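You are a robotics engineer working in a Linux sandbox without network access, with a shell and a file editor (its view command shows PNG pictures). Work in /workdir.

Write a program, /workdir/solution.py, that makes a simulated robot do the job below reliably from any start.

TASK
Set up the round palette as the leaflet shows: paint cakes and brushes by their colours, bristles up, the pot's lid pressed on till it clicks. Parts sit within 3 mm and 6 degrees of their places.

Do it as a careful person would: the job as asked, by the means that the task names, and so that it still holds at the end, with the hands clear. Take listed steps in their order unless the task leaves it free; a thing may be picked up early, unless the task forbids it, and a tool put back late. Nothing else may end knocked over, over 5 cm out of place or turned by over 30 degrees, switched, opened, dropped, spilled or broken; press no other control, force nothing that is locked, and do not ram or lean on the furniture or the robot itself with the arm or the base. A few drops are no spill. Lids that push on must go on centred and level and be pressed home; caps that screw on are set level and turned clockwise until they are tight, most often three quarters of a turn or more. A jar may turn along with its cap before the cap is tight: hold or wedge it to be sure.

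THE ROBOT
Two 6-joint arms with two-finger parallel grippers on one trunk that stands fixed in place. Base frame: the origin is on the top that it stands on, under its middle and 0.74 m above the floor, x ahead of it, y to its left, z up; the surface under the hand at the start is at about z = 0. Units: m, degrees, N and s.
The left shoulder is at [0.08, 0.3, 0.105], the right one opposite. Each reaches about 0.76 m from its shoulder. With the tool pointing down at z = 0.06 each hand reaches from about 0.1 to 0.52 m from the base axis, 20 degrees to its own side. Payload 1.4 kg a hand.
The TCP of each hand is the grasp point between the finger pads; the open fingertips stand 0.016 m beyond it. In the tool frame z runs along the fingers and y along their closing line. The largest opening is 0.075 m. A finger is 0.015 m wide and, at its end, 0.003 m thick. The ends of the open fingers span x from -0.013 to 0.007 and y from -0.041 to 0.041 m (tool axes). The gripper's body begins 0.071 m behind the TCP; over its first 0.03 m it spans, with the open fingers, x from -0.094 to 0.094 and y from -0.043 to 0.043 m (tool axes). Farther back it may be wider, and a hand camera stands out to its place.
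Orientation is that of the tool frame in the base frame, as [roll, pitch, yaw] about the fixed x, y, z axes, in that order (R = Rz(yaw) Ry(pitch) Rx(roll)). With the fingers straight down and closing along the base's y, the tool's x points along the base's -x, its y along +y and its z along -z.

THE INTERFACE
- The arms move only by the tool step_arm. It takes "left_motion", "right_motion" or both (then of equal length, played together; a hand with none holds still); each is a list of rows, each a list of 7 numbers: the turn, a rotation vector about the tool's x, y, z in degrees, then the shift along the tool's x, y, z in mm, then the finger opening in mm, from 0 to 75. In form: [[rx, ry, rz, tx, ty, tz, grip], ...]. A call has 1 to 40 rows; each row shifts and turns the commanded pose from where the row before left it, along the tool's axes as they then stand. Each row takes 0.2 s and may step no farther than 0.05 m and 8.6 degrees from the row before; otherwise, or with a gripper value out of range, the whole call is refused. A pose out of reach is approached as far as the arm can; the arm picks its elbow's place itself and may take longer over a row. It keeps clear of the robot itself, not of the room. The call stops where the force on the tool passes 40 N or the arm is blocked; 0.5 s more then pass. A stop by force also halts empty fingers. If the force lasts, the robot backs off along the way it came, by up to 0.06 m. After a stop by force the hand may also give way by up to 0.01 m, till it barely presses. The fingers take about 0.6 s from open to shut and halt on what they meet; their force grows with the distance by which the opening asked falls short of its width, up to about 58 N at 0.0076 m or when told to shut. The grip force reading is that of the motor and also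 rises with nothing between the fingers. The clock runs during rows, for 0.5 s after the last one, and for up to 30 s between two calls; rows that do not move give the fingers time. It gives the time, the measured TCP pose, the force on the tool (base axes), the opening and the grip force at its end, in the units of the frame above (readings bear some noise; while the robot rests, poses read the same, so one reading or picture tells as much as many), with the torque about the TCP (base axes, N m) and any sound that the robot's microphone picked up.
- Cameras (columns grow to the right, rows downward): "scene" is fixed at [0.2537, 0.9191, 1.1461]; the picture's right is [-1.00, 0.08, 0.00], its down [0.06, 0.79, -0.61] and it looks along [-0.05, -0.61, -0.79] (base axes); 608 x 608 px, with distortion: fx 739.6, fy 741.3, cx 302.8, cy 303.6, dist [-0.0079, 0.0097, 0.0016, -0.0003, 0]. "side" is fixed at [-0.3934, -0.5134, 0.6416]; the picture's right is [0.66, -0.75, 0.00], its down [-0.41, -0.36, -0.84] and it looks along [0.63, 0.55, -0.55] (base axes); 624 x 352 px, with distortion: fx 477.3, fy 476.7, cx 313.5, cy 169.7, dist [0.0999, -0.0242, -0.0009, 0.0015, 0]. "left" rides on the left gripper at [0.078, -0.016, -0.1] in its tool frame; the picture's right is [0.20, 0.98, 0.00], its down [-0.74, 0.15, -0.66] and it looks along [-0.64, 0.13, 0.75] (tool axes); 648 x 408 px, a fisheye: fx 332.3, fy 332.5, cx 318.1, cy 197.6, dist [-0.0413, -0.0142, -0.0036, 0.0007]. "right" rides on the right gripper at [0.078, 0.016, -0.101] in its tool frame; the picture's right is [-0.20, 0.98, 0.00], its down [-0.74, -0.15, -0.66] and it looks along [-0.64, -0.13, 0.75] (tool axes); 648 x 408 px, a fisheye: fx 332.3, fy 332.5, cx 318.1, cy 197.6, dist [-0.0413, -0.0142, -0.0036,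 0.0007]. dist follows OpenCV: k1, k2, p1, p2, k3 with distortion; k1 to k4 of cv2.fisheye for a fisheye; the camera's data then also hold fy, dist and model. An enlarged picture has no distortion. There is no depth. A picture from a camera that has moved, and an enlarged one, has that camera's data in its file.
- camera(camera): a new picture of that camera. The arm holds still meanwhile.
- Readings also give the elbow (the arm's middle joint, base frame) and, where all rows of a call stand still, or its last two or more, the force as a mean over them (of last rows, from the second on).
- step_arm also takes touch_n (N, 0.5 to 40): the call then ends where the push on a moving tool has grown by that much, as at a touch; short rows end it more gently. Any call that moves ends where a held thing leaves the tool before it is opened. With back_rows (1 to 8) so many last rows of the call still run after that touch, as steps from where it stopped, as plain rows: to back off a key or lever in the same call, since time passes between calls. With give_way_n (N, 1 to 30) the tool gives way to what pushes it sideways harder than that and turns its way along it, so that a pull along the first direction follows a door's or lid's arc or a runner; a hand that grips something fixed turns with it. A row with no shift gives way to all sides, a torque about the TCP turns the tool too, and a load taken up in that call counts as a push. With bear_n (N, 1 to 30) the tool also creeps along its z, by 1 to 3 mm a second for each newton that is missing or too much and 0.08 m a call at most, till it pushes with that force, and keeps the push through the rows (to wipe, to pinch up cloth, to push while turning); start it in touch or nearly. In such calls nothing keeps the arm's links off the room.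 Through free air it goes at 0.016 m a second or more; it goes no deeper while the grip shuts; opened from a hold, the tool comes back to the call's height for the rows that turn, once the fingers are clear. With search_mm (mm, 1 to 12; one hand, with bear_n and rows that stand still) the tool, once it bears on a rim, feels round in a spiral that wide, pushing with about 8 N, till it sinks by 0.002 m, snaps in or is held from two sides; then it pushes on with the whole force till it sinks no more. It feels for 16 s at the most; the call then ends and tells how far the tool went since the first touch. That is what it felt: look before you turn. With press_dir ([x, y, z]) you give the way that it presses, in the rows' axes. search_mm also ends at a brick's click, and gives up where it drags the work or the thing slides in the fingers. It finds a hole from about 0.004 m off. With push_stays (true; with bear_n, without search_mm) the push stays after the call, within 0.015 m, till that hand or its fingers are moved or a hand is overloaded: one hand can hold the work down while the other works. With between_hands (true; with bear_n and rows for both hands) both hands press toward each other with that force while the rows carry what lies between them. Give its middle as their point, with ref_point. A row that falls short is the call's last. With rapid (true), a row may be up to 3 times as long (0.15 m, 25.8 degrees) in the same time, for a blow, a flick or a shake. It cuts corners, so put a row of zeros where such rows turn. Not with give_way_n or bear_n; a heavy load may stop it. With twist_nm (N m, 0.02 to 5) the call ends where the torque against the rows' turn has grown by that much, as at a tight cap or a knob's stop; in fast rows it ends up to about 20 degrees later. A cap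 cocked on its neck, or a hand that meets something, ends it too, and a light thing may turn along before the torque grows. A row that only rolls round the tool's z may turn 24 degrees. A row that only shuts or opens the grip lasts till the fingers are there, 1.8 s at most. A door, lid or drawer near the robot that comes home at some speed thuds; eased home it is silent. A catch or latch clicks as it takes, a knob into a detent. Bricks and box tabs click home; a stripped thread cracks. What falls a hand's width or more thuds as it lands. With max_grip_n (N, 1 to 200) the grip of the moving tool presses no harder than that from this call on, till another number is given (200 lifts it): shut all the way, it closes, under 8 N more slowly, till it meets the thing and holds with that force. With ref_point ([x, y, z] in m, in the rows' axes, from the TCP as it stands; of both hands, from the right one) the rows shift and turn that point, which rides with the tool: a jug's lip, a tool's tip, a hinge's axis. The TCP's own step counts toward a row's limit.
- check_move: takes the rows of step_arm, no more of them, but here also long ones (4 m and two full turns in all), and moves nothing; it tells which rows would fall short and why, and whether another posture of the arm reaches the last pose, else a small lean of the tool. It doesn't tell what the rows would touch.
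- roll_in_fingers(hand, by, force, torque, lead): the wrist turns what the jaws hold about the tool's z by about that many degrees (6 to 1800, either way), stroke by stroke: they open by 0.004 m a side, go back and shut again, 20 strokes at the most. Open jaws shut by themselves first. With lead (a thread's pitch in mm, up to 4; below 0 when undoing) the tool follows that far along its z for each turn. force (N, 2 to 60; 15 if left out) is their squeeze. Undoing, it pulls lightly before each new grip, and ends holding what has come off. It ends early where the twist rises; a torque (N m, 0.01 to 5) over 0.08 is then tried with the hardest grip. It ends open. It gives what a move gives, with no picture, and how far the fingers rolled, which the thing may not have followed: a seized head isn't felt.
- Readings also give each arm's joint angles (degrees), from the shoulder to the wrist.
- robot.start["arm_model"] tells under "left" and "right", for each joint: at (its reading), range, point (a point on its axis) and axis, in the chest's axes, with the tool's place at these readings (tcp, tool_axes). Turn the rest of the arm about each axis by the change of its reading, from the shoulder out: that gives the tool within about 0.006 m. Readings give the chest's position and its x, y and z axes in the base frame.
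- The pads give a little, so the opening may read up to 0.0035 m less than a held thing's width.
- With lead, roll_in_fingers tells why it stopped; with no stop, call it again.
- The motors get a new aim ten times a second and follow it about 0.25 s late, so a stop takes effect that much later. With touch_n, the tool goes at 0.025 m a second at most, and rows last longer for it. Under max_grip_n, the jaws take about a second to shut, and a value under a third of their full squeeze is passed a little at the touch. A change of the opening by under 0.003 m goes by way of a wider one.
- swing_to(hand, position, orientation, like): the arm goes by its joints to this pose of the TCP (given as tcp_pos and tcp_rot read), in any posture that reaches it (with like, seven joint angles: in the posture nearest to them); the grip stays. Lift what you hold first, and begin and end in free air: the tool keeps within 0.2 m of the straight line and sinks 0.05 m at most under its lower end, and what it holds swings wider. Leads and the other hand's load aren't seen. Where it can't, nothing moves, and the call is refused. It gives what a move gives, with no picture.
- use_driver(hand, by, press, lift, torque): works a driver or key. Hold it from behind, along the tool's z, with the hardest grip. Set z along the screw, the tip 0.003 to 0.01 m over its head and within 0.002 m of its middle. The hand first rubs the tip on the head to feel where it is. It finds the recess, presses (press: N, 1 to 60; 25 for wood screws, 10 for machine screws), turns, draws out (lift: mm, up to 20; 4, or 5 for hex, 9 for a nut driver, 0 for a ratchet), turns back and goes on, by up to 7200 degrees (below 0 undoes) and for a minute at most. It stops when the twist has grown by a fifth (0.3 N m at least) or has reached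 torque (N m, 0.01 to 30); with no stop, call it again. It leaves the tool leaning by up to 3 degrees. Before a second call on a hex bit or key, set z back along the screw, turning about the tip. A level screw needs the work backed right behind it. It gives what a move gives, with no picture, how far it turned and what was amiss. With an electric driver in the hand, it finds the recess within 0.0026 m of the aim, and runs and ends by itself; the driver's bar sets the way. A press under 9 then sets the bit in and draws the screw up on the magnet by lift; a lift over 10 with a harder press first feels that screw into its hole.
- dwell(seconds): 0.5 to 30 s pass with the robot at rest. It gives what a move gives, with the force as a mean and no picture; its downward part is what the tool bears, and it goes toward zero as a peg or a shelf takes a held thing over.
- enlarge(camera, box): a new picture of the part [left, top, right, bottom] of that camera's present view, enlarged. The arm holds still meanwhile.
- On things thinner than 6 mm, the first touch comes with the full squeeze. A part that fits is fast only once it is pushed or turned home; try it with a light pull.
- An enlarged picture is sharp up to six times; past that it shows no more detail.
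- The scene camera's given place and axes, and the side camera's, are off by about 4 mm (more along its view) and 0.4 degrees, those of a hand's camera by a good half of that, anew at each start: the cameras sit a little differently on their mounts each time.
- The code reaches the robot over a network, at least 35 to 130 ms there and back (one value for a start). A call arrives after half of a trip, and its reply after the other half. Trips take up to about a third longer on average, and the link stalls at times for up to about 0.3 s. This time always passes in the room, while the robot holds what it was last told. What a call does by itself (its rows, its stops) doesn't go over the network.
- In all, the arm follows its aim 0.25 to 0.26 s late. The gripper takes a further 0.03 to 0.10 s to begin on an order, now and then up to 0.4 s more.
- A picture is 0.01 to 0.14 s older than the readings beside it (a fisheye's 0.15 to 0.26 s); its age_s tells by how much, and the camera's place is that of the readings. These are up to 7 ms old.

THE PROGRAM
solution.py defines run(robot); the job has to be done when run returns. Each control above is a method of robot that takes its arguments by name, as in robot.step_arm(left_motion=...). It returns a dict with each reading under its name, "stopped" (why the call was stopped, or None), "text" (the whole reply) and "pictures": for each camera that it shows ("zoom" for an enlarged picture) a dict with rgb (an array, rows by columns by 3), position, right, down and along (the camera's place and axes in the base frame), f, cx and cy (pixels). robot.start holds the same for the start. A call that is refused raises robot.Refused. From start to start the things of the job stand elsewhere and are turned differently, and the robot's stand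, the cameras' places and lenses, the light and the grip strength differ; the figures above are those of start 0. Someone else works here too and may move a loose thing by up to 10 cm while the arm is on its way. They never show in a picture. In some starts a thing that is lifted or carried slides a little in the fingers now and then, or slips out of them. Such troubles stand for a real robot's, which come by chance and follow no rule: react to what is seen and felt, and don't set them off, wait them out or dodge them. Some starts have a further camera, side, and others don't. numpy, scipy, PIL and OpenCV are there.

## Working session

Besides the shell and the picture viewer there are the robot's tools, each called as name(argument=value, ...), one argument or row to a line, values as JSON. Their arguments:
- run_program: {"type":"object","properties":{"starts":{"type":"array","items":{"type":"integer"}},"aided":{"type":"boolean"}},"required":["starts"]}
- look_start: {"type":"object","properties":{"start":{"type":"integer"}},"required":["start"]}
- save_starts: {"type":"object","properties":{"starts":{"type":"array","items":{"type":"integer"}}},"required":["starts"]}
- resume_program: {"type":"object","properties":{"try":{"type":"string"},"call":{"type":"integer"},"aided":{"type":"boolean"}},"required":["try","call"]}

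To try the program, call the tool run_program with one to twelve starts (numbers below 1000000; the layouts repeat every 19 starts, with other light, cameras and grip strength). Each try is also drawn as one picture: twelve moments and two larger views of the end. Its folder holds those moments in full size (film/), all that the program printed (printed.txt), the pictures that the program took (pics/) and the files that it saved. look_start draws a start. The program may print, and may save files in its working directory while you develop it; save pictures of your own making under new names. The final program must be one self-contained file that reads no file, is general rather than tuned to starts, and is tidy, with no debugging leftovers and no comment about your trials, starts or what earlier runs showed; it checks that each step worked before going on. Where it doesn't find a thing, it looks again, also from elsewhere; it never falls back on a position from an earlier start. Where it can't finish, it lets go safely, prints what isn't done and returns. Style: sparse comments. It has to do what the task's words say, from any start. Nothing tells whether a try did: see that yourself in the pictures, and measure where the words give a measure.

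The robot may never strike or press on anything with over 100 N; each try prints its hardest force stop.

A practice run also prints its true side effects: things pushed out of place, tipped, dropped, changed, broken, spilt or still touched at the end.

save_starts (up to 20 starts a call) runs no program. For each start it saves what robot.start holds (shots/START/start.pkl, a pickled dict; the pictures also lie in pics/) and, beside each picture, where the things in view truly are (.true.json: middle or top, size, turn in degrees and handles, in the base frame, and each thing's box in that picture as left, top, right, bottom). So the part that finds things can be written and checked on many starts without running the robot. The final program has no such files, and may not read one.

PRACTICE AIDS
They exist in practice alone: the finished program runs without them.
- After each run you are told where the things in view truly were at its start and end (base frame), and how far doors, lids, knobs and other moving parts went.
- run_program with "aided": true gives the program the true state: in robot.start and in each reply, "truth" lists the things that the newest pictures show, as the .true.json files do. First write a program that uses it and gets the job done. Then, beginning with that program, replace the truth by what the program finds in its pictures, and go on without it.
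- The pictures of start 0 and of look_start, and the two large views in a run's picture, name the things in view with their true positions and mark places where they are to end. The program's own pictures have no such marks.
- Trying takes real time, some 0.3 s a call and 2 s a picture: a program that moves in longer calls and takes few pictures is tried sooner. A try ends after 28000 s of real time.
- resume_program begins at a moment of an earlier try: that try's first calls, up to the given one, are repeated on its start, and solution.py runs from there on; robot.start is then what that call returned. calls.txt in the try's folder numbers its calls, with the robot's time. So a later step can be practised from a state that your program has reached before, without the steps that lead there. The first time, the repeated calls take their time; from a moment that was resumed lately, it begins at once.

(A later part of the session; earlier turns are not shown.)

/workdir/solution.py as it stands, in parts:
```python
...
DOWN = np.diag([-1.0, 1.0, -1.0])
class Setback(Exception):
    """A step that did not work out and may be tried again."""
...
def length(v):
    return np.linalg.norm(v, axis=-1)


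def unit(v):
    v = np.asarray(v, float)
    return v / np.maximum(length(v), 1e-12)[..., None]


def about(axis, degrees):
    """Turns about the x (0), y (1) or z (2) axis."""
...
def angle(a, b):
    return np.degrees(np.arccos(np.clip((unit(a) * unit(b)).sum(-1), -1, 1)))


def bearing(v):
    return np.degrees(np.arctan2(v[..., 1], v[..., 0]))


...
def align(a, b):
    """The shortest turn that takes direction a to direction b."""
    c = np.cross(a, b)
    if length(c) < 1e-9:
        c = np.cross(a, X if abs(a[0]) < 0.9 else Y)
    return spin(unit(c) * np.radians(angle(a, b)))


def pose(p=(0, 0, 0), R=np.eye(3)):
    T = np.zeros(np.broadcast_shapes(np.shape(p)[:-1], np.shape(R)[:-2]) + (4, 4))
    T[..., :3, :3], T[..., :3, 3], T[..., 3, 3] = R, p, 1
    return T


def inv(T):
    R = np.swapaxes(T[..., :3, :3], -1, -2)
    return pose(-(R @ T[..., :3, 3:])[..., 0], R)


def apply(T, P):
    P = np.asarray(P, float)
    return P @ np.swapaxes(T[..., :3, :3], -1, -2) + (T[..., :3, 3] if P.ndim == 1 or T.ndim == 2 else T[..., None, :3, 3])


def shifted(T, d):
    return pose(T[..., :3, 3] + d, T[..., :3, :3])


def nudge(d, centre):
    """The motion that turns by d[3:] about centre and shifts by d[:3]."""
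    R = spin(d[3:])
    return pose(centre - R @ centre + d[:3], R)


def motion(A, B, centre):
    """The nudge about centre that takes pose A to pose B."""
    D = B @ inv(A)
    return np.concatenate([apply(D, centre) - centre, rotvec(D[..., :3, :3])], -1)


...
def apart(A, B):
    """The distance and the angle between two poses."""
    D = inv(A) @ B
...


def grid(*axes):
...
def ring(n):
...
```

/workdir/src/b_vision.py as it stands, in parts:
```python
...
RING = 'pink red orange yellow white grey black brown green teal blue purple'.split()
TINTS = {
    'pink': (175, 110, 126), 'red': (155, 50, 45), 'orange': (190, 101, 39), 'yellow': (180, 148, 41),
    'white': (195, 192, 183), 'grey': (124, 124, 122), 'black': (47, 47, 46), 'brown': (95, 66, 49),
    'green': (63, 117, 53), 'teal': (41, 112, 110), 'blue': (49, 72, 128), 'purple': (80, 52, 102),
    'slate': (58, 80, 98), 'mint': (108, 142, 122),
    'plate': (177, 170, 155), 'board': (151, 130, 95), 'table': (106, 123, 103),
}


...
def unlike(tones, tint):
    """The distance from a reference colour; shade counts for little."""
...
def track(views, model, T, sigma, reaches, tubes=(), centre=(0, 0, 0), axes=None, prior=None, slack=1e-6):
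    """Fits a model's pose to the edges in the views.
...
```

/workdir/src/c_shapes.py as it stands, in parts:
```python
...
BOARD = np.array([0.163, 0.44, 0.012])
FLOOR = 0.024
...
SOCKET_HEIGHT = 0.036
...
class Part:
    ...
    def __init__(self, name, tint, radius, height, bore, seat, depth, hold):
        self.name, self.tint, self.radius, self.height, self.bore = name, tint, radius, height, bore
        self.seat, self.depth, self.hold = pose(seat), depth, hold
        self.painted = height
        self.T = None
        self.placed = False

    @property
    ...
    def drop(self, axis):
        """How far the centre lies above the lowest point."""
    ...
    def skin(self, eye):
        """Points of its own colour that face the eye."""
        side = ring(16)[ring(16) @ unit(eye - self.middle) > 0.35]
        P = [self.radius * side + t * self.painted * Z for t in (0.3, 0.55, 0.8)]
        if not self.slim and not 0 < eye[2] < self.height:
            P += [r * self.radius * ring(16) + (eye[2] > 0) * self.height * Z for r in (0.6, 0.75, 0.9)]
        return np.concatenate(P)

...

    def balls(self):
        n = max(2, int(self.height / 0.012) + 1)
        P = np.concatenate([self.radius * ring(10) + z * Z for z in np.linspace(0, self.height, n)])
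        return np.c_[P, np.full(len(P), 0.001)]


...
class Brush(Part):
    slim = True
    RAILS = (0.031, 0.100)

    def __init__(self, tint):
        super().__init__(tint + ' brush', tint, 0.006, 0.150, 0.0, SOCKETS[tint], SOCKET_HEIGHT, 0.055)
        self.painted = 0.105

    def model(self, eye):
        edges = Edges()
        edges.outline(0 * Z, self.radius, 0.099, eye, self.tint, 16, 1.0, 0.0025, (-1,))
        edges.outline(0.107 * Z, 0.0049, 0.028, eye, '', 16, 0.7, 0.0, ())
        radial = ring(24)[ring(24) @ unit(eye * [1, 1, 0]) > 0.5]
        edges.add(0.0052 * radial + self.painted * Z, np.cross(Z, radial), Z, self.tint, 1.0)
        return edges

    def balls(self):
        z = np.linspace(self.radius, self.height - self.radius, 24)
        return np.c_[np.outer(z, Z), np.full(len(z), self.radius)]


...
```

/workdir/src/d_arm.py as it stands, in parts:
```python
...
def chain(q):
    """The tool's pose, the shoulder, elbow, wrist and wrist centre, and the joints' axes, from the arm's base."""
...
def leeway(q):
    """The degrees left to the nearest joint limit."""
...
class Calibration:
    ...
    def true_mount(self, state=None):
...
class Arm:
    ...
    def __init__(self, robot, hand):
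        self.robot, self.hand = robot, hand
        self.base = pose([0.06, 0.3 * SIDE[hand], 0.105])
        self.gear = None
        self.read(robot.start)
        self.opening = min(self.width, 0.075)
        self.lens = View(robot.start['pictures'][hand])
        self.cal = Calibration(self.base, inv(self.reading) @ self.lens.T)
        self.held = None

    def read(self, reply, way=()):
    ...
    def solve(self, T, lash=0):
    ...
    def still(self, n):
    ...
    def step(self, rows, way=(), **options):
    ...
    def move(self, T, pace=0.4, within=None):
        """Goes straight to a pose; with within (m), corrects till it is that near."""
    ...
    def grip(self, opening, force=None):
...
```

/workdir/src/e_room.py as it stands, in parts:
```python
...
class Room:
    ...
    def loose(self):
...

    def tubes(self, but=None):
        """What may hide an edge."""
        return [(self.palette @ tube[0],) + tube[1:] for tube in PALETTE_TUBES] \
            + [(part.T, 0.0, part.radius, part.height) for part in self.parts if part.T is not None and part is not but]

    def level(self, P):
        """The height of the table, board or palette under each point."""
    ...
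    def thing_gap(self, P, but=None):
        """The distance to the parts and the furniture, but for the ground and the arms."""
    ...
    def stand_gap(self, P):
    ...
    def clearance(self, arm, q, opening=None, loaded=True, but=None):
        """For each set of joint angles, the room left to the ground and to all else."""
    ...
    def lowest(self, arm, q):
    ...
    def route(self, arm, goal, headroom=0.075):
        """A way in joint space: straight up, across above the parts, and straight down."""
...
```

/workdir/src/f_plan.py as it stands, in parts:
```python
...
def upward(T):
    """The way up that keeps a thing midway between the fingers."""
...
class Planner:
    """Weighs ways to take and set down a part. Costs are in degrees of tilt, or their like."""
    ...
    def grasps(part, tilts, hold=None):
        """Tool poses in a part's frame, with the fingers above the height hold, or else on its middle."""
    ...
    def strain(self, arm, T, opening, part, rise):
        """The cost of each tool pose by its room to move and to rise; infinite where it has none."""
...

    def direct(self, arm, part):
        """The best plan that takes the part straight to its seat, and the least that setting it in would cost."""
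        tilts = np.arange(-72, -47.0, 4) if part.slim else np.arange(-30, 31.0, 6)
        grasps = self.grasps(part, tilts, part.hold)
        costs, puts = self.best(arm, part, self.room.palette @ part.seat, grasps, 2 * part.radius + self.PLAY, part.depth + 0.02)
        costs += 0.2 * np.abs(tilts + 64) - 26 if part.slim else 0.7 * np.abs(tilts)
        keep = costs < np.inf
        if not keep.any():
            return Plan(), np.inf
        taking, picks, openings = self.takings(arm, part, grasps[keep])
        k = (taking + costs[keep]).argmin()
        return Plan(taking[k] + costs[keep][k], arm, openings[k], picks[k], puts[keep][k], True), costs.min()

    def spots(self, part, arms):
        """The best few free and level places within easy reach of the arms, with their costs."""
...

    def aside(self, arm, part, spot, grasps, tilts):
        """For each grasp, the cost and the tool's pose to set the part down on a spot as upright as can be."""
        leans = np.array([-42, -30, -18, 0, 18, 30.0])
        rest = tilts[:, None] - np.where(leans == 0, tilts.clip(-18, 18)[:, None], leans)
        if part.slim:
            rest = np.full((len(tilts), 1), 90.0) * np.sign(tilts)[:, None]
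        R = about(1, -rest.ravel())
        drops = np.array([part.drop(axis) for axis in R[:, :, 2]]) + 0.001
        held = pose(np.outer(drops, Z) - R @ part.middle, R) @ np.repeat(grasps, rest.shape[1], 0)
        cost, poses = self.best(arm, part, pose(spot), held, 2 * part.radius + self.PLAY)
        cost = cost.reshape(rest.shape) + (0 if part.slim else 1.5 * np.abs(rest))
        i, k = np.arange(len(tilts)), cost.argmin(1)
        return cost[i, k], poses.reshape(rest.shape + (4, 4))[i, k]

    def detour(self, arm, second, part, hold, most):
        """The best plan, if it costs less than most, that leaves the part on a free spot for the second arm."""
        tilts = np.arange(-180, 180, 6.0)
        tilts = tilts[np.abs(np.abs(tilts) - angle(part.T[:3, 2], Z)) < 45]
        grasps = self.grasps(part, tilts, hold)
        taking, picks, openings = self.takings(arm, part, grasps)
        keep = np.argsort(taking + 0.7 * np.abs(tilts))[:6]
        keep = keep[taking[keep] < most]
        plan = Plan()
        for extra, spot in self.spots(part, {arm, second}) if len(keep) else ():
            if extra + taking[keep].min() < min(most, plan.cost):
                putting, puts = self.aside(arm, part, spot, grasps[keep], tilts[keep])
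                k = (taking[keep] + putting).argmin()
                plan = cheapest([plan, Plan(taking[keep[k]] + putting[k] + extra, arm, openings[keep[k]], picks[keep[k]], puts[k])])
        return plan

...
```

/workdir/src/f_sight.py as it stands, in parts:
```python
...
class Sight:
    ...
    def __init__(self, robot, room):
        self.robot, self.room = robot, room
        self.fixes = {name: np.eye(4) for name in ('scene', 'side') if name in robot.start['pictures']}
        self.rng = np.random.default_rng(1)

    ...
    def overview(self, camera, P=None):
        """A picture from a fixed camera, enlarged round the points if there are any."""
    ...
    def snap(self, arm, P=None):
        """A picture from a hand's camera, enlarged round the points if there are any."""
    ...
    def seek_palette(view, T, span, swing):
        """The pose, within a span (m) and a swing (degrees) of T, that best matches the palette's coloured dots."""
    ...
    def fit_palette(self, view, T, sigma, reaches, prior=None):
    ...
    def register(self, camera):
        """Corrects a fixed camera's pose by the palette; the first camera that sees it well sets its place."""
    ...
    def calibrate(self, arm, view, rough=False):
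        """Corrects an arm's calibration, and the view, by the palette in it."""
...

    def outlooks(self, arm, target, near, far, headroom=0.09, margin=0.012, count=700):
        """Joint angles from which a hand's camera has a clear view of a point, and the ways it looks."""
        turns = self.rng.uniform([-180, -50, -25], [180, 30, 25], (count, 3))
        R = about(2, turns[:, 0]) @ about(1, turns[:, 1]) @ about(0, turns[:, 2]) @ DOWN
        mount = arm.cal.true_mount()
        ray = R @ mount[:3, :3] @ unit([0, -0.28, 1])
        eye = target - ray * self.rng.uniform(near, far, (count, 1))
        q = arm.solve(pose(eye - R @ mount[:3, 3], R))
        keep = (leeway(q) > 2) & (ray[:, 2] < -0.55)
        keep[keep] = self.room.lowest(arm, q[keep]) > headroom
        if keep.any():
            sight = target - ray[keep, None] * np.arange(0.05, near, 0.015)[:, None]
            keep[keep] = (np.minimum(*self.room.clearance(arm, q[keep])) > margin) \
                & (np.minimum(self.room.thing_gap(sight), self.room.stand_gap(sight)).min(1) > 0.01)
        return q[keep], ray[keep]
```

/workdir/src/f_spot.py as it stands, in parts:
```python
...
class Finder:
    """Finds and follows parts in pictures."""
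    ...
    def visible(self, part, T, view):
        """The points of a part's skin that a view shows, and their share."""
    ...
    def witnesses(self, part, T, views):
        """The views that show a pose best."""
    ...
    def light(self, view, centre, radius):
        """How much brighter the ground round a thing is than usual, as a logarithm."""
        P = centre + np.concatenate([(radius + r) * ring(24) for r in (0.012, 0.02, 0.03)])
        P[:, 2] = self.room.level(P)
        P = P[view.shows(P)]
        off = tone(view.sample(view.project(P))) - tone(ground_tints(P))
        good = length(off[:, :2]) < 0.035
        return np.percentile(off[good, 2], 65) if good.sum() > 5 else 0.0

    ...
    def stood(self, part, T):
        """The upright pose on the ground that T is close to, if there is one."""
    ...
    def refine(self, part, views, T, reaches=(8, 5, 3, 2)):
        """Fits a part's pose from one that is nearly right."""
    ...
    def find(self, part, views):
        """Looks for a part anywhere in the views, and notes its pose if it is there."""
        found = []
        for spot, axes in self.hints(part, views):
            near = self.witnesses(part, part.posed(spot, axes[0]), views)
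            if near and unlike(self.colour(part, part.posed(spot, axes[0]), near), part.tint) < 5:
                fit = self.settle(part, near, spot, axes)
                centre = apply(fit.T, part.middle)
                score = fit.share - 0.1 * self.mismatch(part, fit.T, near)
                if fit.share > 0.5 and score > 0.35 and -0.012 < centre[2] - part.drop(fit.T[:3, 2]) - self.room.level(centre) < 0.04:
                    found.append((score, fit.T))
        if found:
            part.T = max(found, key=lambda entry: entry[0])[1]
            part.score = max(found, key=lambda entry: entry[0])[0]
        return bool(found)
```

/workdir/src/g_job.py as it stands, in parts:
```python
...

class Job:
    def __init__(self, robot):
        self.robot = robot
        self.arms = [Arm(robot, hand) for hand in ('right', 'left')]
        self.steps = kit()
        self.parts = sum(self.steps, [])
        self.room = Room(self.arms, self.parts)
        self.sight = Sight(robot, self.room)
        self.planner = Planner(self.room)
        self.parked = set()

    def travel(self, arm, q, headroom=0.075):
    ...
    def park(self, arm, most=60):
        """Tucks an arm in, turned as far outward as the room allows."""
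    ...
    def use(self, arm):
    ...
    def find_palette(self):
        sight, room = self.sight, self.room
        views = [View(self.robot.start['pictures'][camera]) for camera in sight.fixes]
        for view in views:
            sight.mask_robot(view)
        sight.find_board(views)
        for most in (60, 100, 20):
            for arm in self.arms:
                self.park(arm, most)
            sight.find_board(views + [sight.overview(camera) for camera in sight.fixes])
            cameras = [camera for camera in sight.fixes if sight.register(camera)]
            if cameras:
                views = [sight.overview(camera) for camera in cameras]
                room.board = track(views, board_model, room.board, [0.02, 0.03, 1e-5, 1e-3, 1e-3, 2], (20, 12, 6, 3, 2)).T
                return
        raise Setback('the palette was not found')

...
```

```bash
cd /workdir && python3 - <<'E'
s=open('src/b_vision.py').read()
a=s.index("TINTS = {"); b=s.index("}\n",a)+2
s=s[:a]+'''TINTS = {
    'pink': (175, 110, 126), 'red': (151, 52, 47), 'orange': (186, 100, 44), 'yellow': (194, 159, 45),
    'white': (195, 192, 183), 'grey': (124, 124, 122), 'black': (47, 47, 46), 'brown': (96, 68, 51),
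    'green': (65, 115, 55), 'teal': (50, 119, 116), 'blue': (54, 76, 131), 'purple': (87, 59, 110),
    'slate': (58, 76, 90), 'mint': (108, 136, 118),
    'plate': (177, 170, 155), 'board': (151, 130, 95), 'table': (106, 123, 103),
}
'''+s[b:]
open('src/b_vision.py','w').write(s)

s=open('src/c_shapes.py').read()
s=s.replace("SOCKETS[tint], SOCKET_HEIGHT, 0.055)","SOCKETS[tint], SOCKET_HEIGHT, 0.047)")
s=s.replace("ring(16) @ unit(eye - self.middle) > 0.35]","ring(16) @ unit(eye * [1, 1, 0] + 1e-9) > 0.5]")
s=s.replace('''        P = [self.radius * side + t * self.painted * Z for t in (0.3, 0.55, 0.8)]
''','''        P = [self.radius * side + t * self.painted * Z for t in np.linspace(0.2, 0.85, 7 if self.slim else 3)]
''')
s=s.replace('''    def balls(self):
        z = np.linspace(self.radius''','''    def rails(self):
        """Boxes round the rails of the rack that it lies on."""
        return [(self.T, np.array([-0.02, -0.03, z - 0.005]), np.array([0.003, 0.03, z + 0.005])) for z in (0.031, 0.100)]

    def balls(self):
        z = np.linspace(self.radius''').replace("    RAILS = (0.031, 0.100)\n","")
open('src/c_shapes.py','w').write(s)

s=open('src/f_sight.py').read()
a=s.index("    def outlooks(self")
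s=s[:a]+'''    def follow_palette(self, view):
        """The palette's pose as a hand's view shows it. If it has been moved, the room's model follows."""
        room = self.room
        fit = self.fit_palette(view, room.palette, [0.003] * 3 + [0.5] * 3, (7, 4, 3, 2))
        if fit.share < 0.6:
            T = self.seek_palette(view, room.palette, 0.11, 45)
            fit = self.fit_palette(view, T, [0.01, 0.01, 0.002, 0.3, 0.3, 4], (14, 9, 6, 4, 2))
        dbg('  palette %.2f %d' % (fit.share, fit.count), motion(room.palette, fit.T, room.palette[:3, 3]) * ([1e3] * 3 + [57.3] * 3))
        if fit.share < 0.6 or fit.count < 35:
            raise Setback('the palette is not in sight')
        shift, turn = apart(room.palette, fit.T)
        if shift > 0.005 or turn > 2:
            room.move_palette(fit.T)
        return fit.T

    def outlooks(self, arm, target, near, far, headroom=0.09, margin=0.012, count=700, aside=0.0):
        """Joint angles from which a hand's camera has a clear view of a point, and the ways it looks."""
        turns = self.rng.uniform([-180, -50, -25], [180, 30, 25], (count, 3))
        R = about(2, turns[:, 0]) @ about(1, turns[:, 1]) @ about(0, turns[:, 2]) @ DOWN
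        mount = arm.cal.true_mount()
        inside = unit(self.rng.uniform([-aside, -0.28, 1], [aside, -0.28, 1], (count, 3)))
        ray = (R @ mount[:3, :3] @ inside[..., None])[..., 0]
        eye = target - ray * self.rng.uniform(near, far, (count, 1))
        q = arm.solve(pose(eye - R @ mount[:3, 3], R))
        keep = (leeway(q) > 2) & (ray[:, 2] < -0.55)
        keep[keep] = self.room.lowest(arm, q[keep]) > headroom
        if keep.any():
            sight = target - ray[keep, None] * np.arange(0.05, near, 0.015)[:, None]
            keep[keep] = (np.minimum(*self.room.clearance(arm, q[keep])) > margin) \\
                & (np.minimum(self.room.thing_gap(sight), self.room.stand_gap(sight)).min(1) > 0.01)
        return q[keep], ray[keep]
'''
open('src/f_sight.py','w').write(s)

s=open('src/e_room.py').read()
s=s.replace('''    def tubes(self, but=None):''','''    def move_palette(self, T):
        T = pose([*T[:2, 3], FLOOR], about(2, bearing(T[:3, 0])))
        self.palette = T
        for part in self.parts:
            if part.placed:
                part.T = T @ part.seat

    def tubes(self, but=None):''')
open('src/e_room.py','w').write(s)

s=open('src/f_spot.py').read()
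s=s.replace("return np.percentile(off[good, 2], 65) if good.sum() > 5 else 0.0","return max(np.percentile(off[good, 2], 65), -0.3) if good.sum() > 5 else 0.0")
s=s.replace('''            part.T = max(found, key=lambda entry: entry[0])[1]
            part.score = max(found, key=lambda entry: entry[0])[0]
        return bool(found)
''','''            part.T = max(found, key=lambda entry: entry[0])[1]
            dbg('found', part.name, part.centre, 'tilt %.0f' % angle(part.T[:3, 2], Z), ['%.2f' % f[0] for f in found], len(views))
        return bool(found)

    def confirm(self, part, views):
        """Refits a part where it is thought to be; None if it is not there."""
        fit = self.refine(part, views, part.T, (14, 9, 5, 3, 2))
        colour = unlike(self.colour(part, fit.T, views), part.tint)
        dbg('  confirm', part.name, '%.2f' % fit.share, 'colour %.1f' % colour, (apply(fit.T, part.middle) - part.centre) * 1e3, '%.1f' % angle(fit.T[:3, 2], part.T[:3, 2]))
        return fit.T if fit.share > 0.45 and colour < 4 else None

    def held(self, arm, view):
        """Measures how a part lies in the fingers."""
        part, tool = arm.held, arm.tool
        T = tool @ arm.grasp

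        def fit(start, shift, turn):
            return track([view], part.model, start, [shift, 0.0015, shift, 0.5, turn, 0.5], (12, 8, 5, 3, 2), (),
                         apply(inv(start), apply(tool, 0.01 * Z)), tool[:3, :3])
        best = fit(T, 0.002, 1)
        if best.share < 0.8:
            starts = [tool @ nudge(np.array([x, 0, z, 0, np.radians(turn), 0]), 0.01 * Z) @ arm.grasp
                      for x, z, turn in grid([-0.005, 0, 0.005], [0, 0.005], [-20, 0, 20])]
            other = max((fit(start, 0.005, 12) for start in starts), key=lambda entry: entry.share)
            best = other if other.share > best.share + 0.12 else best
        dbg('  held %.2f' % best.share, motion(arm.grasp, inv(tool) @ best.T, 0.01 * Z) * ([1e3] * 3 + [57.3] * 3), arm.width)
        if best.share > 0.4:
            arm.grasp = inv(tool) @ best.T
        part.T = tool @ arm.grasp
        return best.share > 0.4
''')
open('src/f_spot.py','w').write(s)

s=open('src/g_job.py').read()
s=s.replace('''class Job:
    def __init__''','''def aimed(tool, grasp, goal):
    """The tool's pose nearest to the given one that brings a held part to a goal."""
    R = align((tool @ grasp)[:3, 2], goal[:3, 2]) @ tool[:3, :3]
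    return pose(goal[:3, 3] - R @ grasp[:3, 3], R)


class Job:
    GRIP = 25

    def __init__''')
s=s.replace("        self.planner = Planner(self.room)\n","        self.finder = Finder(self.room)\n        self.planner = Planner(self.room)\n")
s+='''
    # Looking for parts

    def look(self, target, near=0.19, far=0.26, before=()):
        """Brings a hand's camera to see a point, from another side than the views before; gives its arm."""
        arms = sorted(self.arms, key=lambda arm: length(arm.base[:3, 3] - target) + 0.08 * (arm in self.parked))
        for (more, aside), arm in itertools.product(((0, 0.2), (0.06, 0.7), (0.2, 0.7)), arms):
            q, ray = self.sight.outlooks(arm, target, near, far + more, count=1000, aside=aside)
            cost = length(q - arm.q) + 2 * angle(ray, -Z)
            for view in before:
                cost += 12 * (40 - angle(ray, target - view.eye)).clip(0)
            for k in np.argsort(cost)[:3]:
                self.use(arm)
                if self.room.route(arm, q[k]) is not None:
                    self.travel(arm, q[k])
                    return arm
        return None

    def tour(self, first=None):
        """Views of the whole table, from the fixed cameras and then from the hands; those near a point first."""
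        room = self.room

        def ordered(P):
            return P if first is None else P[np.argsort(length(P - first))]
        for arm in self.arms:
            if arm not in self.parked:
                self.park(arm)
        for centre in ordered(apply(room.board, grid([0], [-0.38, 0, 0.38], [0]))):
            for camera in self.sight.known:
                yield self.sight.overview(camera, shifted(room.board, centre - room.board[:3, 3])[:3, 3] + grid([-0.22, 0.22], [-0.2, 0.2], [0]))
        stops = [(x, side * y, 0) for side in (-1, 1) for x, y in ((-0.13, 0.2), (0.1, 0.22), (0.08, 0.44), (-0.12, 0.44))]
        stops += [(-0.1, 0, 0), (0.12, 0, 0)] if first is not None else []
        for target in ordered(apply(room.board, np.array(stops))):
            arm = self.look(target, 0.26, 0.33)
            if arm:
                yield self.sight.snap(arm)

    def survey(self):
        """Finds all parts: the big ones first, and the rest once more when their rivals are known."""
        views = list(self.tour())
        for part in 2 * sorted(self.parts, key=lambda part: -part.radius * part.height):
            if part.T is None and self.finder.find(part, views) and part.slim:
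                if part.centre[2] > BOARD[2] + 0.011:
                    self.room.rails += part.rails()

    def search(self, part):
        """Looks for a lost part, first round where it was last seen."""
        views = []
        arm = self.look(part.last, 0.27, 0.34) if part.last is not None else None
        first = [self.sight.snap(arm)] if arm else []
        for view in itertools.chain(first, self.tour(self.room.palette[:3, 3] if part.last is None else part.last)):
            views.append(view)
            if self.finder.find(part, views):
                return
        raise Setback('it is nowhere to be seen')

    def examine(self, part):
        """Measures a part's pose from two sides."""
        views = []
        for _ in range(2):
            arm = self.look(part.centre, before=views)
            if arm:
                views.append(self.sight.snap(arm))
        views = self.finder.witnesses(part, part.T, views)
        if views:
            T = self.finder.confirm(part, views)
            part.lose()
            part.T = T
            if T is None and not self.finder.find(part, views):
                raise Setback('it is not where it was')

    def watch(self, view, part):
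        """Checks a part and its neighbours in a close view, and follows those that have been moved."""
        near = [other for other in self.room.loose() if not other.placed and length(other.centre - part.centre) < 0.15]
        for other in near:
            if other is part or self.finder.visible(other, other.T, view)[1] > 0.85:
                T = self.finder.confirm(other, [view])
                if T is None:
                    other.lose()
                elif other is part:
                    part.T = T
        for other in near:
            if other.T is None:
                other.sure = False
                self.finder.find(other, [view])

    # Handling parts

    def lower(self, arm, goal, way=Z, past=0.0):
        """Goes down to a pose in short stages, till it is there or held up; gives the way that is left."""
        while True:
            wanted = max((arm.tool - goal)[:3, 3] @ way - 0.009, -past)
            wanted = wanted if wanted > 0.002 else -past
            arm.move(shifted(goal, wanted * way), 0.25)
            left = (arm.tool - goal)[:3, 3] @ way
            dbg('  lower %.1f' % (wanted * 1e3), (arm.tool - goal)[:3, 3] * 1e3, arm.force)
            if left > wanted + 0.0035 or wanted <= 0:
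                return left

    def take(self, part, plan):
        arm, pick, up = plan.arm, plan.pick, upward(plan.pick)
        self.use(arm)
        arm.opening = plan.opening
        self.travel(arm, arm.solve(shifted(pick, Planner.HOVER * up)))
        for height in (Planner.HOVER, 0.016):
            if height < Planner.HOVER:
                arm.move(shifted(pick, (height + (0.008 if part.height > 0.05 else 0)) * up), 0.4)
            centre, axis = part.centre, part.T[:3, 2]
            self.watch(self.sight.snap(arm), part)
            if part.T is None or length(part.centre - centre) > 0.012 or angle(part.T[:3, 2], axis) > 12:
                raise Setback('it has been moved')
            pick = pose(part.centre, align(axis, part.T[:3, 2])) @ shifted(pick, -centre)
            ground, other = self.room.clearance(arm, arm.solve(pick[None]), but=part)
            if other[0] < -0.001 or ground[0] < -0.002:
                raise Setback('there is no room for the fingers')
            pick = shifted(pick, max(0.0003 - ground[0], 0) * Z)
        if self.lower(arm, pick, up) > 0.003:
            self.planner.spurned.append((arm, pick))
            raise Setback('the fingers met something')
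        if apart(arm.tool, pick)[0] > 0.0012:
            arm.move(pick, 0.2)
        arm.grip(0, self.GRIP)
        arm.step(arm.still(2))
        dbg('  gripped', arm.width, (arm.tool - pick)[:3, 3] * 1e3, arm.force)
        if abs(arm.width + 0.001 - 2 * part.radius) > 0.003:
            self.planner.spurned.append((arm, pick))
            arm.grip(plan.opening)
            part.sure = False
            raise Setback('the grasp missed')
        arm.held, arm.grasp = part, inv(arm.tool) @ part.T
        arm.grasp[1, 3] -= apply(arm.grasp, part.middle)[1]
        arm.move(shifted(arm.tool, 0.025 * Z), 0.3)
        self.regard(arm)

    def regard(self, arm):
        """Checks that a part is still held, and how; gives the view."""
        view = self.sight.snap(arm)
        if not arm.holds() or not self.finder.held(arm, view):
            raise Setback('it is not held properly')
        return view

    def release(self, arm):
        part = arm.held
        part.T = arm.tool @ arm.grasp
        arm.grip(2 * part.radius + Planner.PLAY)
        arm.held = None
        self.withdraw(arm, part)

    def withdraw(self, arm, part):
        if part.slim and abs(part.T[2, 2]) > 0.7:
            arm.move(shifted(arm.tool, -0.04 * arm.tool[:3, 2]), 0.3)
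        else:
            arm.move(shifted(arm.tool, Planner.HOVER * upward(arm.tool)), 0.3)

    def set_aside(self, arm, put):
        """Sets the held part down with the tool turned and placed as put, at the height that it needs."""
        part = arm.held

        def goal():
            T = put @ arm.grasp
            centre = apply(T, part.middle)
            return shifted(put, (self.room.level(centre) + part.drop(T[:3, 2]) - centre[2]) * Z)
        self.travel(arm, arm.solve(shifted(goal(), 0.02 * Z)), 0.05)
        self.regard(arm)
        self.lower(arm, goal())
        self.release(arm)
        views = [self.sight.snap(arm)]
        part.lose()
        part.sure = self.finder.find(part, views) and self.finder.stood(part, part.T) is not None

    def seat(self, arm, put):
        """Sets the held part into its seat."""
        part, room = arm.held, self.room
        goal = aimed(put, arm.grasp, room.palette @ part.seat)
        if self.planner.strain(arm, goal[None], 2 * part.radius + Planner.PLAY, part, part.depth + 0.02)[0] > 60:
            cost, puts = self.planner.seating(arm, part, inv(arm.grasp)[None])
            if cost[0] == np.inf:
                raise Setback('it cannot be set in as it is held')
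            goal = puts[0]
        self.travel(arm, arm.solve(shifted(goal, (part.depth + 0.018) * Z)), 0.05)
        for attempt in range(3):
            for turn in range(4):
                view = self.regard(arm)
                seat = self.sight.follow_palette(view) @ part.seat
                goal = aimed(goal, arm.grasp, seat)
                off = (inv(seat) @ part.T)[:3, 3]
                dbg('  off', off * 1e3)
                if length(off[:2]) > 0.015:
                    self.travel(arm, arm.solve(shifted(goal, (part.depth + 0.018) * Z)), 0.05)
                elif turn and length(off[:2]) < 0.0012 or turn == 3:
                    break
                else:
                    arm.move(shifted(goal, (part.depth + 0.005) * Z), 0.3)
            left = self.lower(arm, goal, past=0.0007)
            if left > 0.003 and part.name == 'lid':
                left = self.press(arm, goal)
            if left > 0.003 and attempt:
                reply = arm.step(arm.still(3), bear_n=5, search_mm=4, press_dir=(-arm.tool[2, :3]).tolist())
                left = (arm.tool - goal)[2, 3]
                dbg('  search', left, reply['text'][-300:])
            if left < 0.003:
                break
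            arm.move(shifted(arm.tool, (part.depth + 0.01 - left) * Z), 0.3)
        else:
            raise Setback('it did not go in')
        self.release(arm)
        part.T = seat
        view = self.sight.snap(arm)
        self.judge(part, [view], self.sight.follow_palette(view))

    def press(self, arm, goal):
        for k in range(8):
            reply = arm.step([[0, 0, 0, *(-2.0 * arm.tool[2, :3]), 0]] + arm.still(2))
            dbg('  press', (arm.tool - goal)[:3, 3] * 1e3, arm.force, reply.get('sound'), reply['stopped'], list(reply)[:0])
            if reply['stopped'] or 'click' in reply['text']:
                break
        return (arm.tool - goal)[2, 3]

    def judge(self, part, views, palette):
        """Notes whether the views show a part in its seat."""
        fit = self.finder.fit(part, views, palette @ part.seat, [0.003, 0.003, 0.002, 2, 2, 2], (8, 5, 3, 2))
        error = inv(palette @ part.seat) @ fit.T
        shift, tilt = length(apply(error, part.middle) - part.middle), angle(error[:3, 2], Z)
        colour = unlike(self.finder.colour(part, fit.T, views), part.tint)
        dbg('  judge', part.name, '%.2f' % fit.share, (apply(error, part.middle) - part.middle) * 1e3, 'tilt %.1f colour %.1f' % (tilt, colour))
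        part.placed = fit.share > 0.45 and colour < 4 and shift < 0.0028 and tilt < 5
        if part.placed:
            part.T = self.room.palette @ part.seat
        else:
            part.sure = False

    def recover(self):
        """Frees the hands after a setback, setting down what they hold."""
        for arm in self.arms:
            part = arm.held
            if part is not None and not arm.holds():
                part.T = arm.tool @ arm.grasp
                part.lose()
                arm.held = None
            elif part is not None:
                put = self.planner.shelving(arm, part)
                if put is not None:
                    self.set_aside(arm, put)
            if arm.held is None and self.room.lowest(arm, arm.q) < 0.05:
                arm.move(shifted(arm.tool, Planner.HOVER * upward(arm.tool)), 0.3)

    def install(self, part):
        for _ in range(12):
            try:
                self.recover()
                if part.T is None:
                    self.search(part)
                if not part.sure:
                    self.examine(part)
                    part.sure = True
                plan = self.planner.plan(part)
                dbg('=====', part.name, 'call', REC.n, 'cost %.0f' % plan.cost, plan.arm and (plan.arm.hand, plan.final, plan.opening, plan.arm.solve(plan.pick).round(), plan.arm.solve(plan.put).round()))
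                if plan.cost == np.inf:
                    part.sure = False
                    raise Setback('there is no way to grasp it')
                self.take(part, plan)
                if plan.final:
                    self.seat(plan.arm, plan.put)
                else:
                    self.set_aside(plan.arm, plan.put)
                if part.placed:
                    return
            except (Setback, self.robot.Refused) as setback:
                print('%s: %s' % (part.name, setback))
                dbg('SETBACK', part.name, setback, 'call', REC.n)

    def work(self):
        self.find_palette()
        for arm in self.arms:
            self.calibrate(arm)
        self.survey()
        for part in self.parts:
            part.sure = part.T is not None and (part.slim or self.finder.stood(part, part.T) is not None)
        for part in self.parts:
            self.install(part)
        for arm in self.arms:
            self.park(arm)


def run(robot):
    job = Job(robot)
    job.work()
    print('not done:', [part.name for part in job.parts if not part.placed])
'''
s=s.replace("shifted(room.board, centre - room.board[:3, 3])[:3, 3] + grid","centre + grid")
s=s.replace('''            cameras = [camera for camera in sight.fixes if sight.register(camera)]
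            if cameras:
                views = [sight.overview(camera) for camera in cameras]''','''            sight.known = [camera for camera in sight.fixes if sight.register(camera)]
            if sight.known:
                views = [sight.overview(camera) for camera in sight.known]''')
open('src/g_job.py','w').write(s)

s=open('src/f_sight.py').read()
s=s.replace("        self.rng = np","        self.known = []\n        self.rng = np")
open('src/f_sight.py','w').write(s)

s=open('src/c_shapes.py').read()
s=s.replace('''        self.T = None
        self.placed = False
''','''        self.T = self.last = None
        self.placed = self.sure = False

    def lose(self):
        self.last = self.centre * [1, 1, 0]
        self.T, self.sure, self.placed = None, False, False
''')
open('src/c_shapes.py','w').write(s)

s=open('src/d_arm.py').read()
s=s.replace("        self.held = None\n","        self.held = self.grasp = None\n")
s+='''
    def holds(self):
        return self.held is not None and self.width > min(2 * self.held.radius, self.held.height) - 0.005
'''
open('src/d_arm.py','w').write(s)

s=open('src/f_plan.py').read()
s=s.replace('''        costs, puts = self.best(arm, part, self.room.palette @ part.seat, grasps, 2 * part.radius + self.PLAY, part.depth + 0.02)
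''','''        costs, puts = self.seating(arm, part, grasps)
''')
s=s.replace('''    def direct(self, arm, part):''','''    def seating(self, arm, part, grasps):
        return self.best(arm, part, self.room.palette @ part.seat, grasps, 2 * part.radius + self.PLAY, part.depth + 0.02)

    def direct(self, arm, part):''')
s=s.replace('''    def aside(self, arm, part, spot, grasps, tilts):
        """For each grasp, the cost and the tool's pose to set the part down on a spot as upright as can be."""
''','''    def aside(self, arm, part, spot, grasps):
        """For each grasp, the cost and the tool's pose to set the part down on a spot as upright as can be."""
        tilts = np.degrees(np.arctan2(-grasps[:, 0, 2], -grasps[:, 2, 2]))
''').replace("self.aside(arm, part, spot, grasps[keep], tilts[keep])","self.aside(arm, part, spot, grasps[keep])")
s=s.replace('''    def detour(self''','''    def shelving(self, arm, part):
        """The tool's pose to set down a part as it is held, or None."""
        grasp = inv(arm.grasp)
        grasp = pose(R=about(2, 90 - bearing(grasp[:3, 1]))) @ grasp
        part.T = arm.tool @ arm.grasp
        for _, spot in self.spots(part, [arm]):
            cost, puts = self.aside(arm, part, spot, grasp[None])
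            if cost[0] < np.inf:
                return puts[0]
        return None

    def detour(self''')
open('src/f_plan.py','w').write(s)
E
cat > build.sh <<'E'
#!/bin/bash
# build.sh [final | extra.py ...]
cd /workdir
if [ "$1" = final ]; then cat src/*.py | grep -vE '^\s*dbg\(' > solution.py; else cat src/*.py "$@" devwrap.py > solution.py; fi
python3 -m py_compile solution.py && wc -l solution.py
E
cat >> dev.py <<'E'
def dbg(*a): print(*a)
E
./build.sh; git add -A >/dev/null; git commit -qm wip
```

```text
1865 solution.pybash: git: command not found
bash: git: command not found
```

run_program(
  starts=[18,15,9,0],
  aided=true,
)

```text
start 18: the program ran to its end; ended at 1811 s after 1024 calls; force stops 0; side effects: none; picture: runs/009_start18/film.png
truly, at the start (base frame, m): paint cake middle [0.295, -0.343, 0.02], turned -90.0 degrees; paint cake middle [0.241, -0.325, 0.02], turned 145.0 degrees; paint cake middle [0.238, -0.264, 0.02], turned 138.0 degrees; paint cake middle [0.179, 0.26, 0.02], turned 9.0 degrees; paint cake middle [0.33, 0.319, 0.02], turned -159.0 degrees; paint cake middle [0.226, 0.094, 0.02], turned -90.0 degrees; paint cake middle [0.293, 0.14, 0.02], turned 165.0 degrees; paint cake middle [0.317, -0.255, 0.02], turned -8.0 degrees; paint cake middle [0.152, 0.12, 0.008], turned 179.0 degrees; paint cake middle [0.183, 0.187, 0.02], turned 175.0 degrees; paint cake middle [0.319, 0.073, 0.02], turned 131.0 degrees; paint cake middle [0.297, 0.228, 0.02], turned -90.0 degrees; round brush middle [0.287, -0.452, 0.028], turned -90.0 degrees; round brush middle [0.287, -0.498, 0.028], turned -90.0 degrees; round brush middle [0.287, -0.406, 0.028], turned -90.0 degrees; rinsing pot middle [0.406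, 0.171, 0.04], turned 154.0 degrees
truly, at the end (base frame, m): paint cake middle [0.282, -0.006, 0.032], turned -17.0 degrees; paint cake middle [0.334, -0.004, 0.032], turned -52.0 degrees; paint cake middle [0.378, -0.027, 0.032], turned -159.0 degrees; paint cake middle [0.406, -0.07, 0.032], turned -27.0 degrees; paint cake middle [0.228, 0.078, 0.02], turned -51.0 degrees; paint cake middle [0.384, -0.165, 0.032], turned 102.0 degrees; paint cake middle [0.342, -0.193, 0.032], turned -72.0 degrees; paint cake middle [0.292, -0.195, 0.032], turned -5.0 degrees; paint cake middle [0.246, -0.171, 0.032], turned 131.0 degrees; paint cake middle [0.219, -0.129, 0.032], turned 15.0 degrees; paint cake middle [0.216, -0.079, 0.032], turned -67.0 degrees; paint cake middle [0.241, -0.033, 0.032], turned 52.0 degrees; round brush middle [0.386, -0.068, 0.041], turned 97.0 degrees; round brush middle [0.287, -0.498, 0.028], turned -90.0 degrees; round brush middle [0.287, -0.406, 0.028], turned -90.0 degrees; rinsing pot middle [0.344, -0.085, 0.052], turned -140.0 degrees
red cake: it has been moved
green cake: it cannot be set in as it is held
lid: it has been moved
blue brush: the palette is not in sight
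blue brush: the grasp missed
blue brush: there is no way to grasp it
blue brush: there is no way to grasp it
blue brush: the grasp missed
blue brush: the grasp missed
blue brush: the grasp missed
blue brush: the grasp missed
blue brush: the grasp missed
blue brush: the grasp missed
blue brush: it is not where it was
blue brush: it is not where it was
yellow brush: there is no room for the fingers
yellow brush: there is no room for the fingers
solution.py:234: RuntimeWarning: invalid value encountered in scalar subtract
  b = (d[..., 1] * along[0] - d[..., 0] * along[1]) / (0.02 + 0.05 * strength)
yellow brush: it has been moved
yellow brush: it has been moved
yellow brush: it has been moved
yellow brush: there is no way to grasp it
yellow brush: there is no way to grasp it
yellow brush: there is no room for the fingers
yellow brush: it has been moved
yellow brush: there is no way to grasp it
yellow brush: there is no way to grasp it
yellow brush: there is no room for the fingers
red brush: there is no room for the fingers
red brush: it has been moved
red brush: it has been moved
red brush: there is no room for the fingers
red brush: there is no room for the fingers
red brush: there is no room for the fingers
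red brush: there is no room for the fingers
red brush: it has been moved
red brush: it has been moved
red brush: there is no room for the fingers
red brush: there is no room for the fingers
red brush: there is no room for the fingers
not done: ['purple cake', 'blue brush', 'yellow brush', 'red brush']
calls 1024 t 1811.4 real 1959 cpu 199

start 15: the program ran to its end; ended at 2524 s after 1476 calls; force stops 0; side effects: none; picture: runs/009_start15/film.png
truly, at the start (base frame, m): paint cake middle [0.295, -0.443, 0.02], turned -90.0 degrees; paint cake middle [0.229, -0.443, 0.02], turned -90.0 degrees; paint cake middle [0.226, -0.378, 0.02], turned -90.0 degrees; paint cake middle [0.163, 0.19, 0.015], turned 129.0 degrees; paint cake middle [0.308, 0.219, 0.02], turned 56.0 degrees; paint cake middle [0.189, -0.028, 0.02], turned 35.0 degrees; paint cake middle [0.245, 0.054, 0.02], turned 126.0 degrees; paint cake middle [0.344, -0.42, 0.02], turned -94.0 degrees; paint cake middle [0.178, 0.043, 0.02], turned 7.0 degrees; paint cake middle [0.182, 0.091, 0.02], turned 15.0 degrees; paint cake middle [0.339, -0.001, 0.02], turned 98.0 degrees; paint cake middle [0.254, 0.135, 0.02], turned -95.0 degrees; round brush middle [0.287, -0.552, 0.028], turned -90.0 degrees; round brush middle [0.287, -0.598, 0.028], turned -90.0 degrees; round brush middle [0.287, -0.506, 0.028], turned -90.0 degrees; rinsing pot middle [0.381, 0.058, 0.04], turned -173.0 degrees
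truly, at the end (base frame, m): paint cake middle [0.291, -0.098, 0.032], turned -30.0 degrees; paint cake middle [0.343, -0.098, 0.032], turned 110.0 degrees; paint cake middle [0.386, -0.123, 0.032], turned 90.0 degrees; paint cake middle [0.411, -0.167, 0.032], turned 127.0 degrees; paint cake middle [0.27, 0.05, 0.02], turned 8.0 degrees; paint cake middle [0.386, -0.261, 0.032], turned 75.0 degrees; paint cake middle [0.342, -0.286, 0.032], turned 96.0 degrees; paint cake middle [0.178, 0.043, 0.02], turned 7.0 degrees; paint cake middle [0.223, -0.218, 0.032], turned 26.0 degrees; paint cake middle [0.222, -0.166, 0.032], turned 118.0 degrees; paint cake middle [0.248, -0.123, 0.032], turned 46.0 degrees; round brush middle [0.413, -0.379, 0.018], turned -20.0 degrees; round brush middle [0.317, -0.244, 0.099], turned -20.0 degrees; round brush middle [0.41, 0.012, 0.018], turned -150.0 degrees; rinsing pot middle [0.403, 0.085, 0.04], turned 174.0 degrees; mixing dish middle [0.219, 0.118, 0.021], turned -94.0 degrees
blue cake: it cannot be set in as it is held
brown cake: there is no way to grasp it
brown cake: no clear way
brown cake: no clear way
brown cake: no clear way
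brown cake: no clear way
brown cake: no clear way
brown cake: no clear way
brown cake: no clear way
brown cake: no clear way
brown cake: no clear way
brown cake: no clear way
brown cake: no clear way
pot: it is not where it was
pot: it is not where it was
pot: it is not where it was
pot: it is not where it was
pot: it has been moved
pot: it is not where it was
blue brush: the palette is not in sight
blue brush: there is no way to grasp it
blue brush: there is no way to grasp it
blue brush: there is no way to grasp it
blue brush: there is no way to grasp it
blue brush: there is no way to grasp it
blue brush: there is no way to grasp it
blue brush: there is no way to grasp it
blue brush: there is no way to grasp it
blue brush: there is no way to grasp it
blue brush: there is no way to grasp it
blue brush: there is no way to grasp it
red brush: the palette is not in sight
red brush: there is no way to grasp it
red brush: there is no way to grasp it
red brush: there is no way to grasp it
red brush: there is no way to grasp it
red brush: there is no way to grasp it
red brush: there is no way to grasp it
red brush: there is no way to grasp it
red brush: there is no way to grasp it
red brush: there is no way to grasp it
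red brush: there is no way to grasp it
red brush: there is no way to grasp it
not done: ['purple cake', 'brown cake', 'dish', 'pot', 'lid', 'blue brush', 'red brush']
calls 1476 t 2523.9 real 2712 cpu 363

start 9: the program ran to its end; ended at 2681 s after 1494 calls; force stops 0; side effects: none; picture: runs/009_start9/film.png
truly, at the start (base frame, m): paint cake middle [0.307, -0.126, 0.02], turned -30.0 degrees; paint cake middle [0.16, -0.182, 0.014], turned -92.0 degrees; paint cake middle [0.163, -0.105, 0.015], turned 146.0 degrees; paint cake middle [0.204, 0.475, 0.02], turned -71.0 degrees; paint cake middle [0.373, 0.445, 0.02], turned 21.0 degrees; paint cake middle [0.24, 0.291, 0.02], turned 8.0 degrees; paint cake middle [0.294, 0.363, 0.02], turned -90.0 degrees; paint cake middle [0.297, -0.077, 0.02], turned -90.0 degrees; paint cake middle [0.206, 0.342, 0.02], turned 76.0 degrees; paint cake middle [0.161, 0.425, 0.014], turned 102.0 degrees; paint cake middle [0.296, 0.295, 0.02], turned -90.0 degrees; paint cake middle [0.314, 0.427, 0.02], turned 127.0 degrees; round brush middle [0.287, -0.252, 0.028], turned -90.0 degrees; round brush middle [0.287, -0.298, 0.028], turned -90.0 degrees; round brush middle [0.287, -0.206, 0.028], turned -90.0 degrees; rinsing pot middle [0.471, 0.318, 0.04], turned 77.0 degrees
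truly, at the end (base frame, m): paint cake middle [0.139, 0.017, 0.008], turned 19.0 degrees; paint cake middle [0.12, -0.083, 0.008], turned -113.0 degrees; paint cake middle [0.21, -0.074, 0.02], turned -46.0 degrees; paint cake middle [0.412, 0.133, 0.032], turned -81.0 degrees; paint cake middle [0.412, 0.083, 0.032], turned -99.0 degrees; paint cake middle [0.386, 0.038, 0.032], turned 19.0 degrees; paint cake middle [0.343, 0.013, 0.032], turned 40.0 degrees; paint cake middle [0.291, 0.014, 0.032], turned -90.0 degrees; paint cake middle [0.248, 0.039, 0.032], turned -125.0 degrees; paint cake middle [0.222, 0.083, 0.032], turned -6.0 degrees; paint cake middle [0.223, 0.134, 0.032], turned -140.0 degrees; paint cake middle [0.247, 0.177, 0.032], turned -173.0 degrees; round brush middle [0.508, 0.06, 0.006], turned 1.0 degrees; round brush middle [0.287, -0.298, 0.028], turned -90.0 degrees; round brush middle [0.392, -0.219, 0.018], turned 91.0 degrees; rinsing pot middle [0.349, 0.123, 0.052], turned 37.0 degrees
yellow cake: it is nowhere to be seen
yellow cake: the fingers met something
dish: it cannot be set in as it is held
blue brush: the palette is not in sight
blue brush: the grasp missed
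blue brush: it is not where it was
blue brush: it is not where it was
blue brush: the grasp missed
blue brush: the grasp missed
blue brush: there is no way to grasp it
blue brush: it is not where it was
blue brush: the grasp missed
blue brush: the grasp missed
blue brush: the grasp missed
blue brush: the grasp missed
yellow brush: there is no room for the fingers
solution.py:234: RuntimeWarning: invalid value encountered in scalar subtract
  b = (d[..., 1] * along[0] - d[..., 0] * along[1]) / (0.02 + 0.05 * strength)
yellow brush: it has been moved
yellow brush: it has been moved
yellow brush: it has been moved
yellow brush: there is no way to grasp it
yellow brush: there is no room for the fingers
yellow brush: it has been moved
yellow brush: it has been moved
yellow brush: there is no way to grasp it
yellow brush: there is no way to grasp it
yellow brush: there is no way to grasp it
yellow brush: there is no room for the fingers
red brush: the palette is not in sight
red brush: the grasp missed
red brush: it is not where it was
red brush: there is no way to grasp it
red brush: the grasp missed
red brush: the grasp missed
red brush: the grasp missed
red brush: the grasp missed
red brush: the grasp missed
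red brush: the grasp missed
red brush: the grasp missed
red brush: the grasp missed
Traceback (most recent call last):
  File "solution.py", line 1863, in run
    try: _run(REC)
         ~~~~^^^^^
  File "solution.py", line 1828, in run
    job.work()
    ~~~~~~~~^^
  File "solution.py", line 1823, in work
    self.park(arm)
    ~~~~~~~~~^^^^^
  File "solution.py", line 1499, in park
    self.travel(arm, q[np.argmax(room > min(0.04, room.max() - 0.001))], 0.09)
    ~~~~~~~~~~~^^^^^^^^^^^^^^^^^^^^^^^^^^^^^^^^^^^^^^^^^^^^^^^^^^^^^^^^^^^^^^^
  File "solution.py", line 1491, in travel
    raise Setback('no clear way')
<run_path>.Setback: no clear way

calls 1494 t 2680.7 real 2791 cpu 474

start 0: the program ran to its end; ended at 1871 s after 984 calls; force stops 0; side effects: none; picture: runs/009_start0/film.png
truly, at the start (base frame, m): paint cake middle [0.3, -0.258, 0.02], turned 51.0 degrees; paint cake middle [0.154, -0.194, 0.008], turned -7.0 degrees; paint cake middle [0.226, -0.178, 0.02], turned -90.0 degrees; paint cake middle [0.164, 0.434, 0.016], turned 141.0 degrees; paint cake middle [0.281, 0.48, 0.008], turned -66.0 degrees; paint cake middle [0.244, 0.225, 0.02], turned 76.0 degrees; paint cake middle [0.294, 0.263, 0.02], turned -90.0 degrees; paint cake middle [0.327, -0.158, 0.02], turned -55.0 degrees; paint cake middle [0.161, 0.257, 0.014], turned 134.0 degrees; paint cake middle [0.132, 0.371, 0.008], turned 119.0 degrees; paint cake middle [0.294, 0.214, 0.02], turned 104.0 degrees; paint cake middle [0.274, 0.353, 0.02], turned -161.0 degrees; round brush middle [0.287, -0.352, 0.028], turned -90.0 degrees; round brush middle [0.287, -0.398, 0.028], turned -90.0 degrees; round brush middle [0.287, -0.306, 0.028], turned -90.0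 degrees; rinsing pot middle [0.433, 0.26, 0.04], turned 26.0 degrees
truly, at the end (base frame, m): paint cake middle [0.292, 0.103, 0.032], turned 100.0 degrees; paint cake middle [0.342, 0.103, 0.032], turned -78.0 degrees; paint cake middle [0.386, 0.078, 0.032], turned 140.0 degrees; paint cake middle [0.161, 0.5, 0.008], turned 16.0 degrees; paint cake middle [0.412, -0.018, 0.032], turned -157.0 degrees; paint cake middle [0.386, -0.061, 0.032], turned 35.0 degrees; paint cake middle [0.343, -0.086, 0.032], turned 89.0 degrees; paint cake middle [0.292, -0.086, 0.032], turned -55.0 degrees; paint cake middle [0.289, 0.241, 0.02], turned -126.0 degrees; paint cake middle [0.295, 0.209, 0.02], turned 105.0 degrees; paint cake middle [0.248, 0.077, 0.032], turned 19.0 degrees; round brush middle [0.482, 0.028, 0.018], turned -140.0 degrees; round brush middle [0.287, -0.398, 0.028], turned -90.0 degrees; round brush middle [0.287, -0.306, 0.028], turned -90.0 degrees; rinsing pot middle [0.348, 0.022, 0.052], turned -164.0 degrees; mixing dish middle [0.277, 0.022, 0.033], turned -82.0 degrees
ear way
black cake: no clear way
black cake: no clear way
black cake: no clear way
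black cake: no clear way
black cake: no clear way
black cake: no clear way
black cake: no clear way
black cake: no clear way
black cake: no clear way
black cake: no clear way
brown cake: no clear way
brown cake: no clear way
brown cake: no clear way
brown cake: it has been moved
brown cake: it has been moved
brown cake: it has been moved
brown cake: it has been moved
brown cake: it has been moved
brown cake: it has been moved
brown cake: it has been moved
brown cake: it has been moved
dish: it cannot be set in as it is held
dish: it cannot be set in as it is held
dish: it is not held properly
dish: it cannot be set in as it is held
dish: it is not held properly
blue brush: the palette is not in sight
blue brush: the grasp missed
blue brush: there is no way to grasp it
blue brush: there is no way to grasp it
blue brush: the grasp missed
blue brush: the grasp missed
blue brush: the grasp missed
blue brush: the grasp missed
blue brush: the grasp missed
blue brush: the grasp missed
blue brush: it is not where it was
blue brush: there is no way to grasp it
yellow brush: there is no room for the fingers
yellow brush: there is no room for the fingers
solution.py:234: RuntimeWarning: invalid value encountered in scalar subtract
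  b = (d[..., 1] * along[0] - d[..., 0] * along[1]) / (0.02 + 0.05 * strength)
yellow brush: it has been moved
yellow brush: there is no room for the fingers
yellow brush: it has been moved
yellow brush: it has been moved
yellow brush: there is no room for the fingers
yellow brush: there is no room for the fingers
yellow brush: there is no room for the fingers
yellow brush: there is no room for the fingers
yellow brush: there is no room for the fingers
yellow brush: there is no room for the fingers
red brush: there is no room for the fingers
red brush: there is no room for the fingers
red brush: there is no room for the fingers
red brush: there is no room for the fingers
red brush: there is no room for the fingers
red brush: there is no room for the fingers
red brush: there is no room for the fingers
red brush: there is no room for the fingers
red brush: there is no room for the fingers
red brush: there is no room for the fingers
red brush: there is no room for the fingers
red brush: there is no room for the fingers
not done: ['pink cake', 'grey cake', 'black cake', 'brown cake', 'blue brush', 'yellow brush', 'red brush']
calls 984 t 1870.6 real 2033 cpu 307
```

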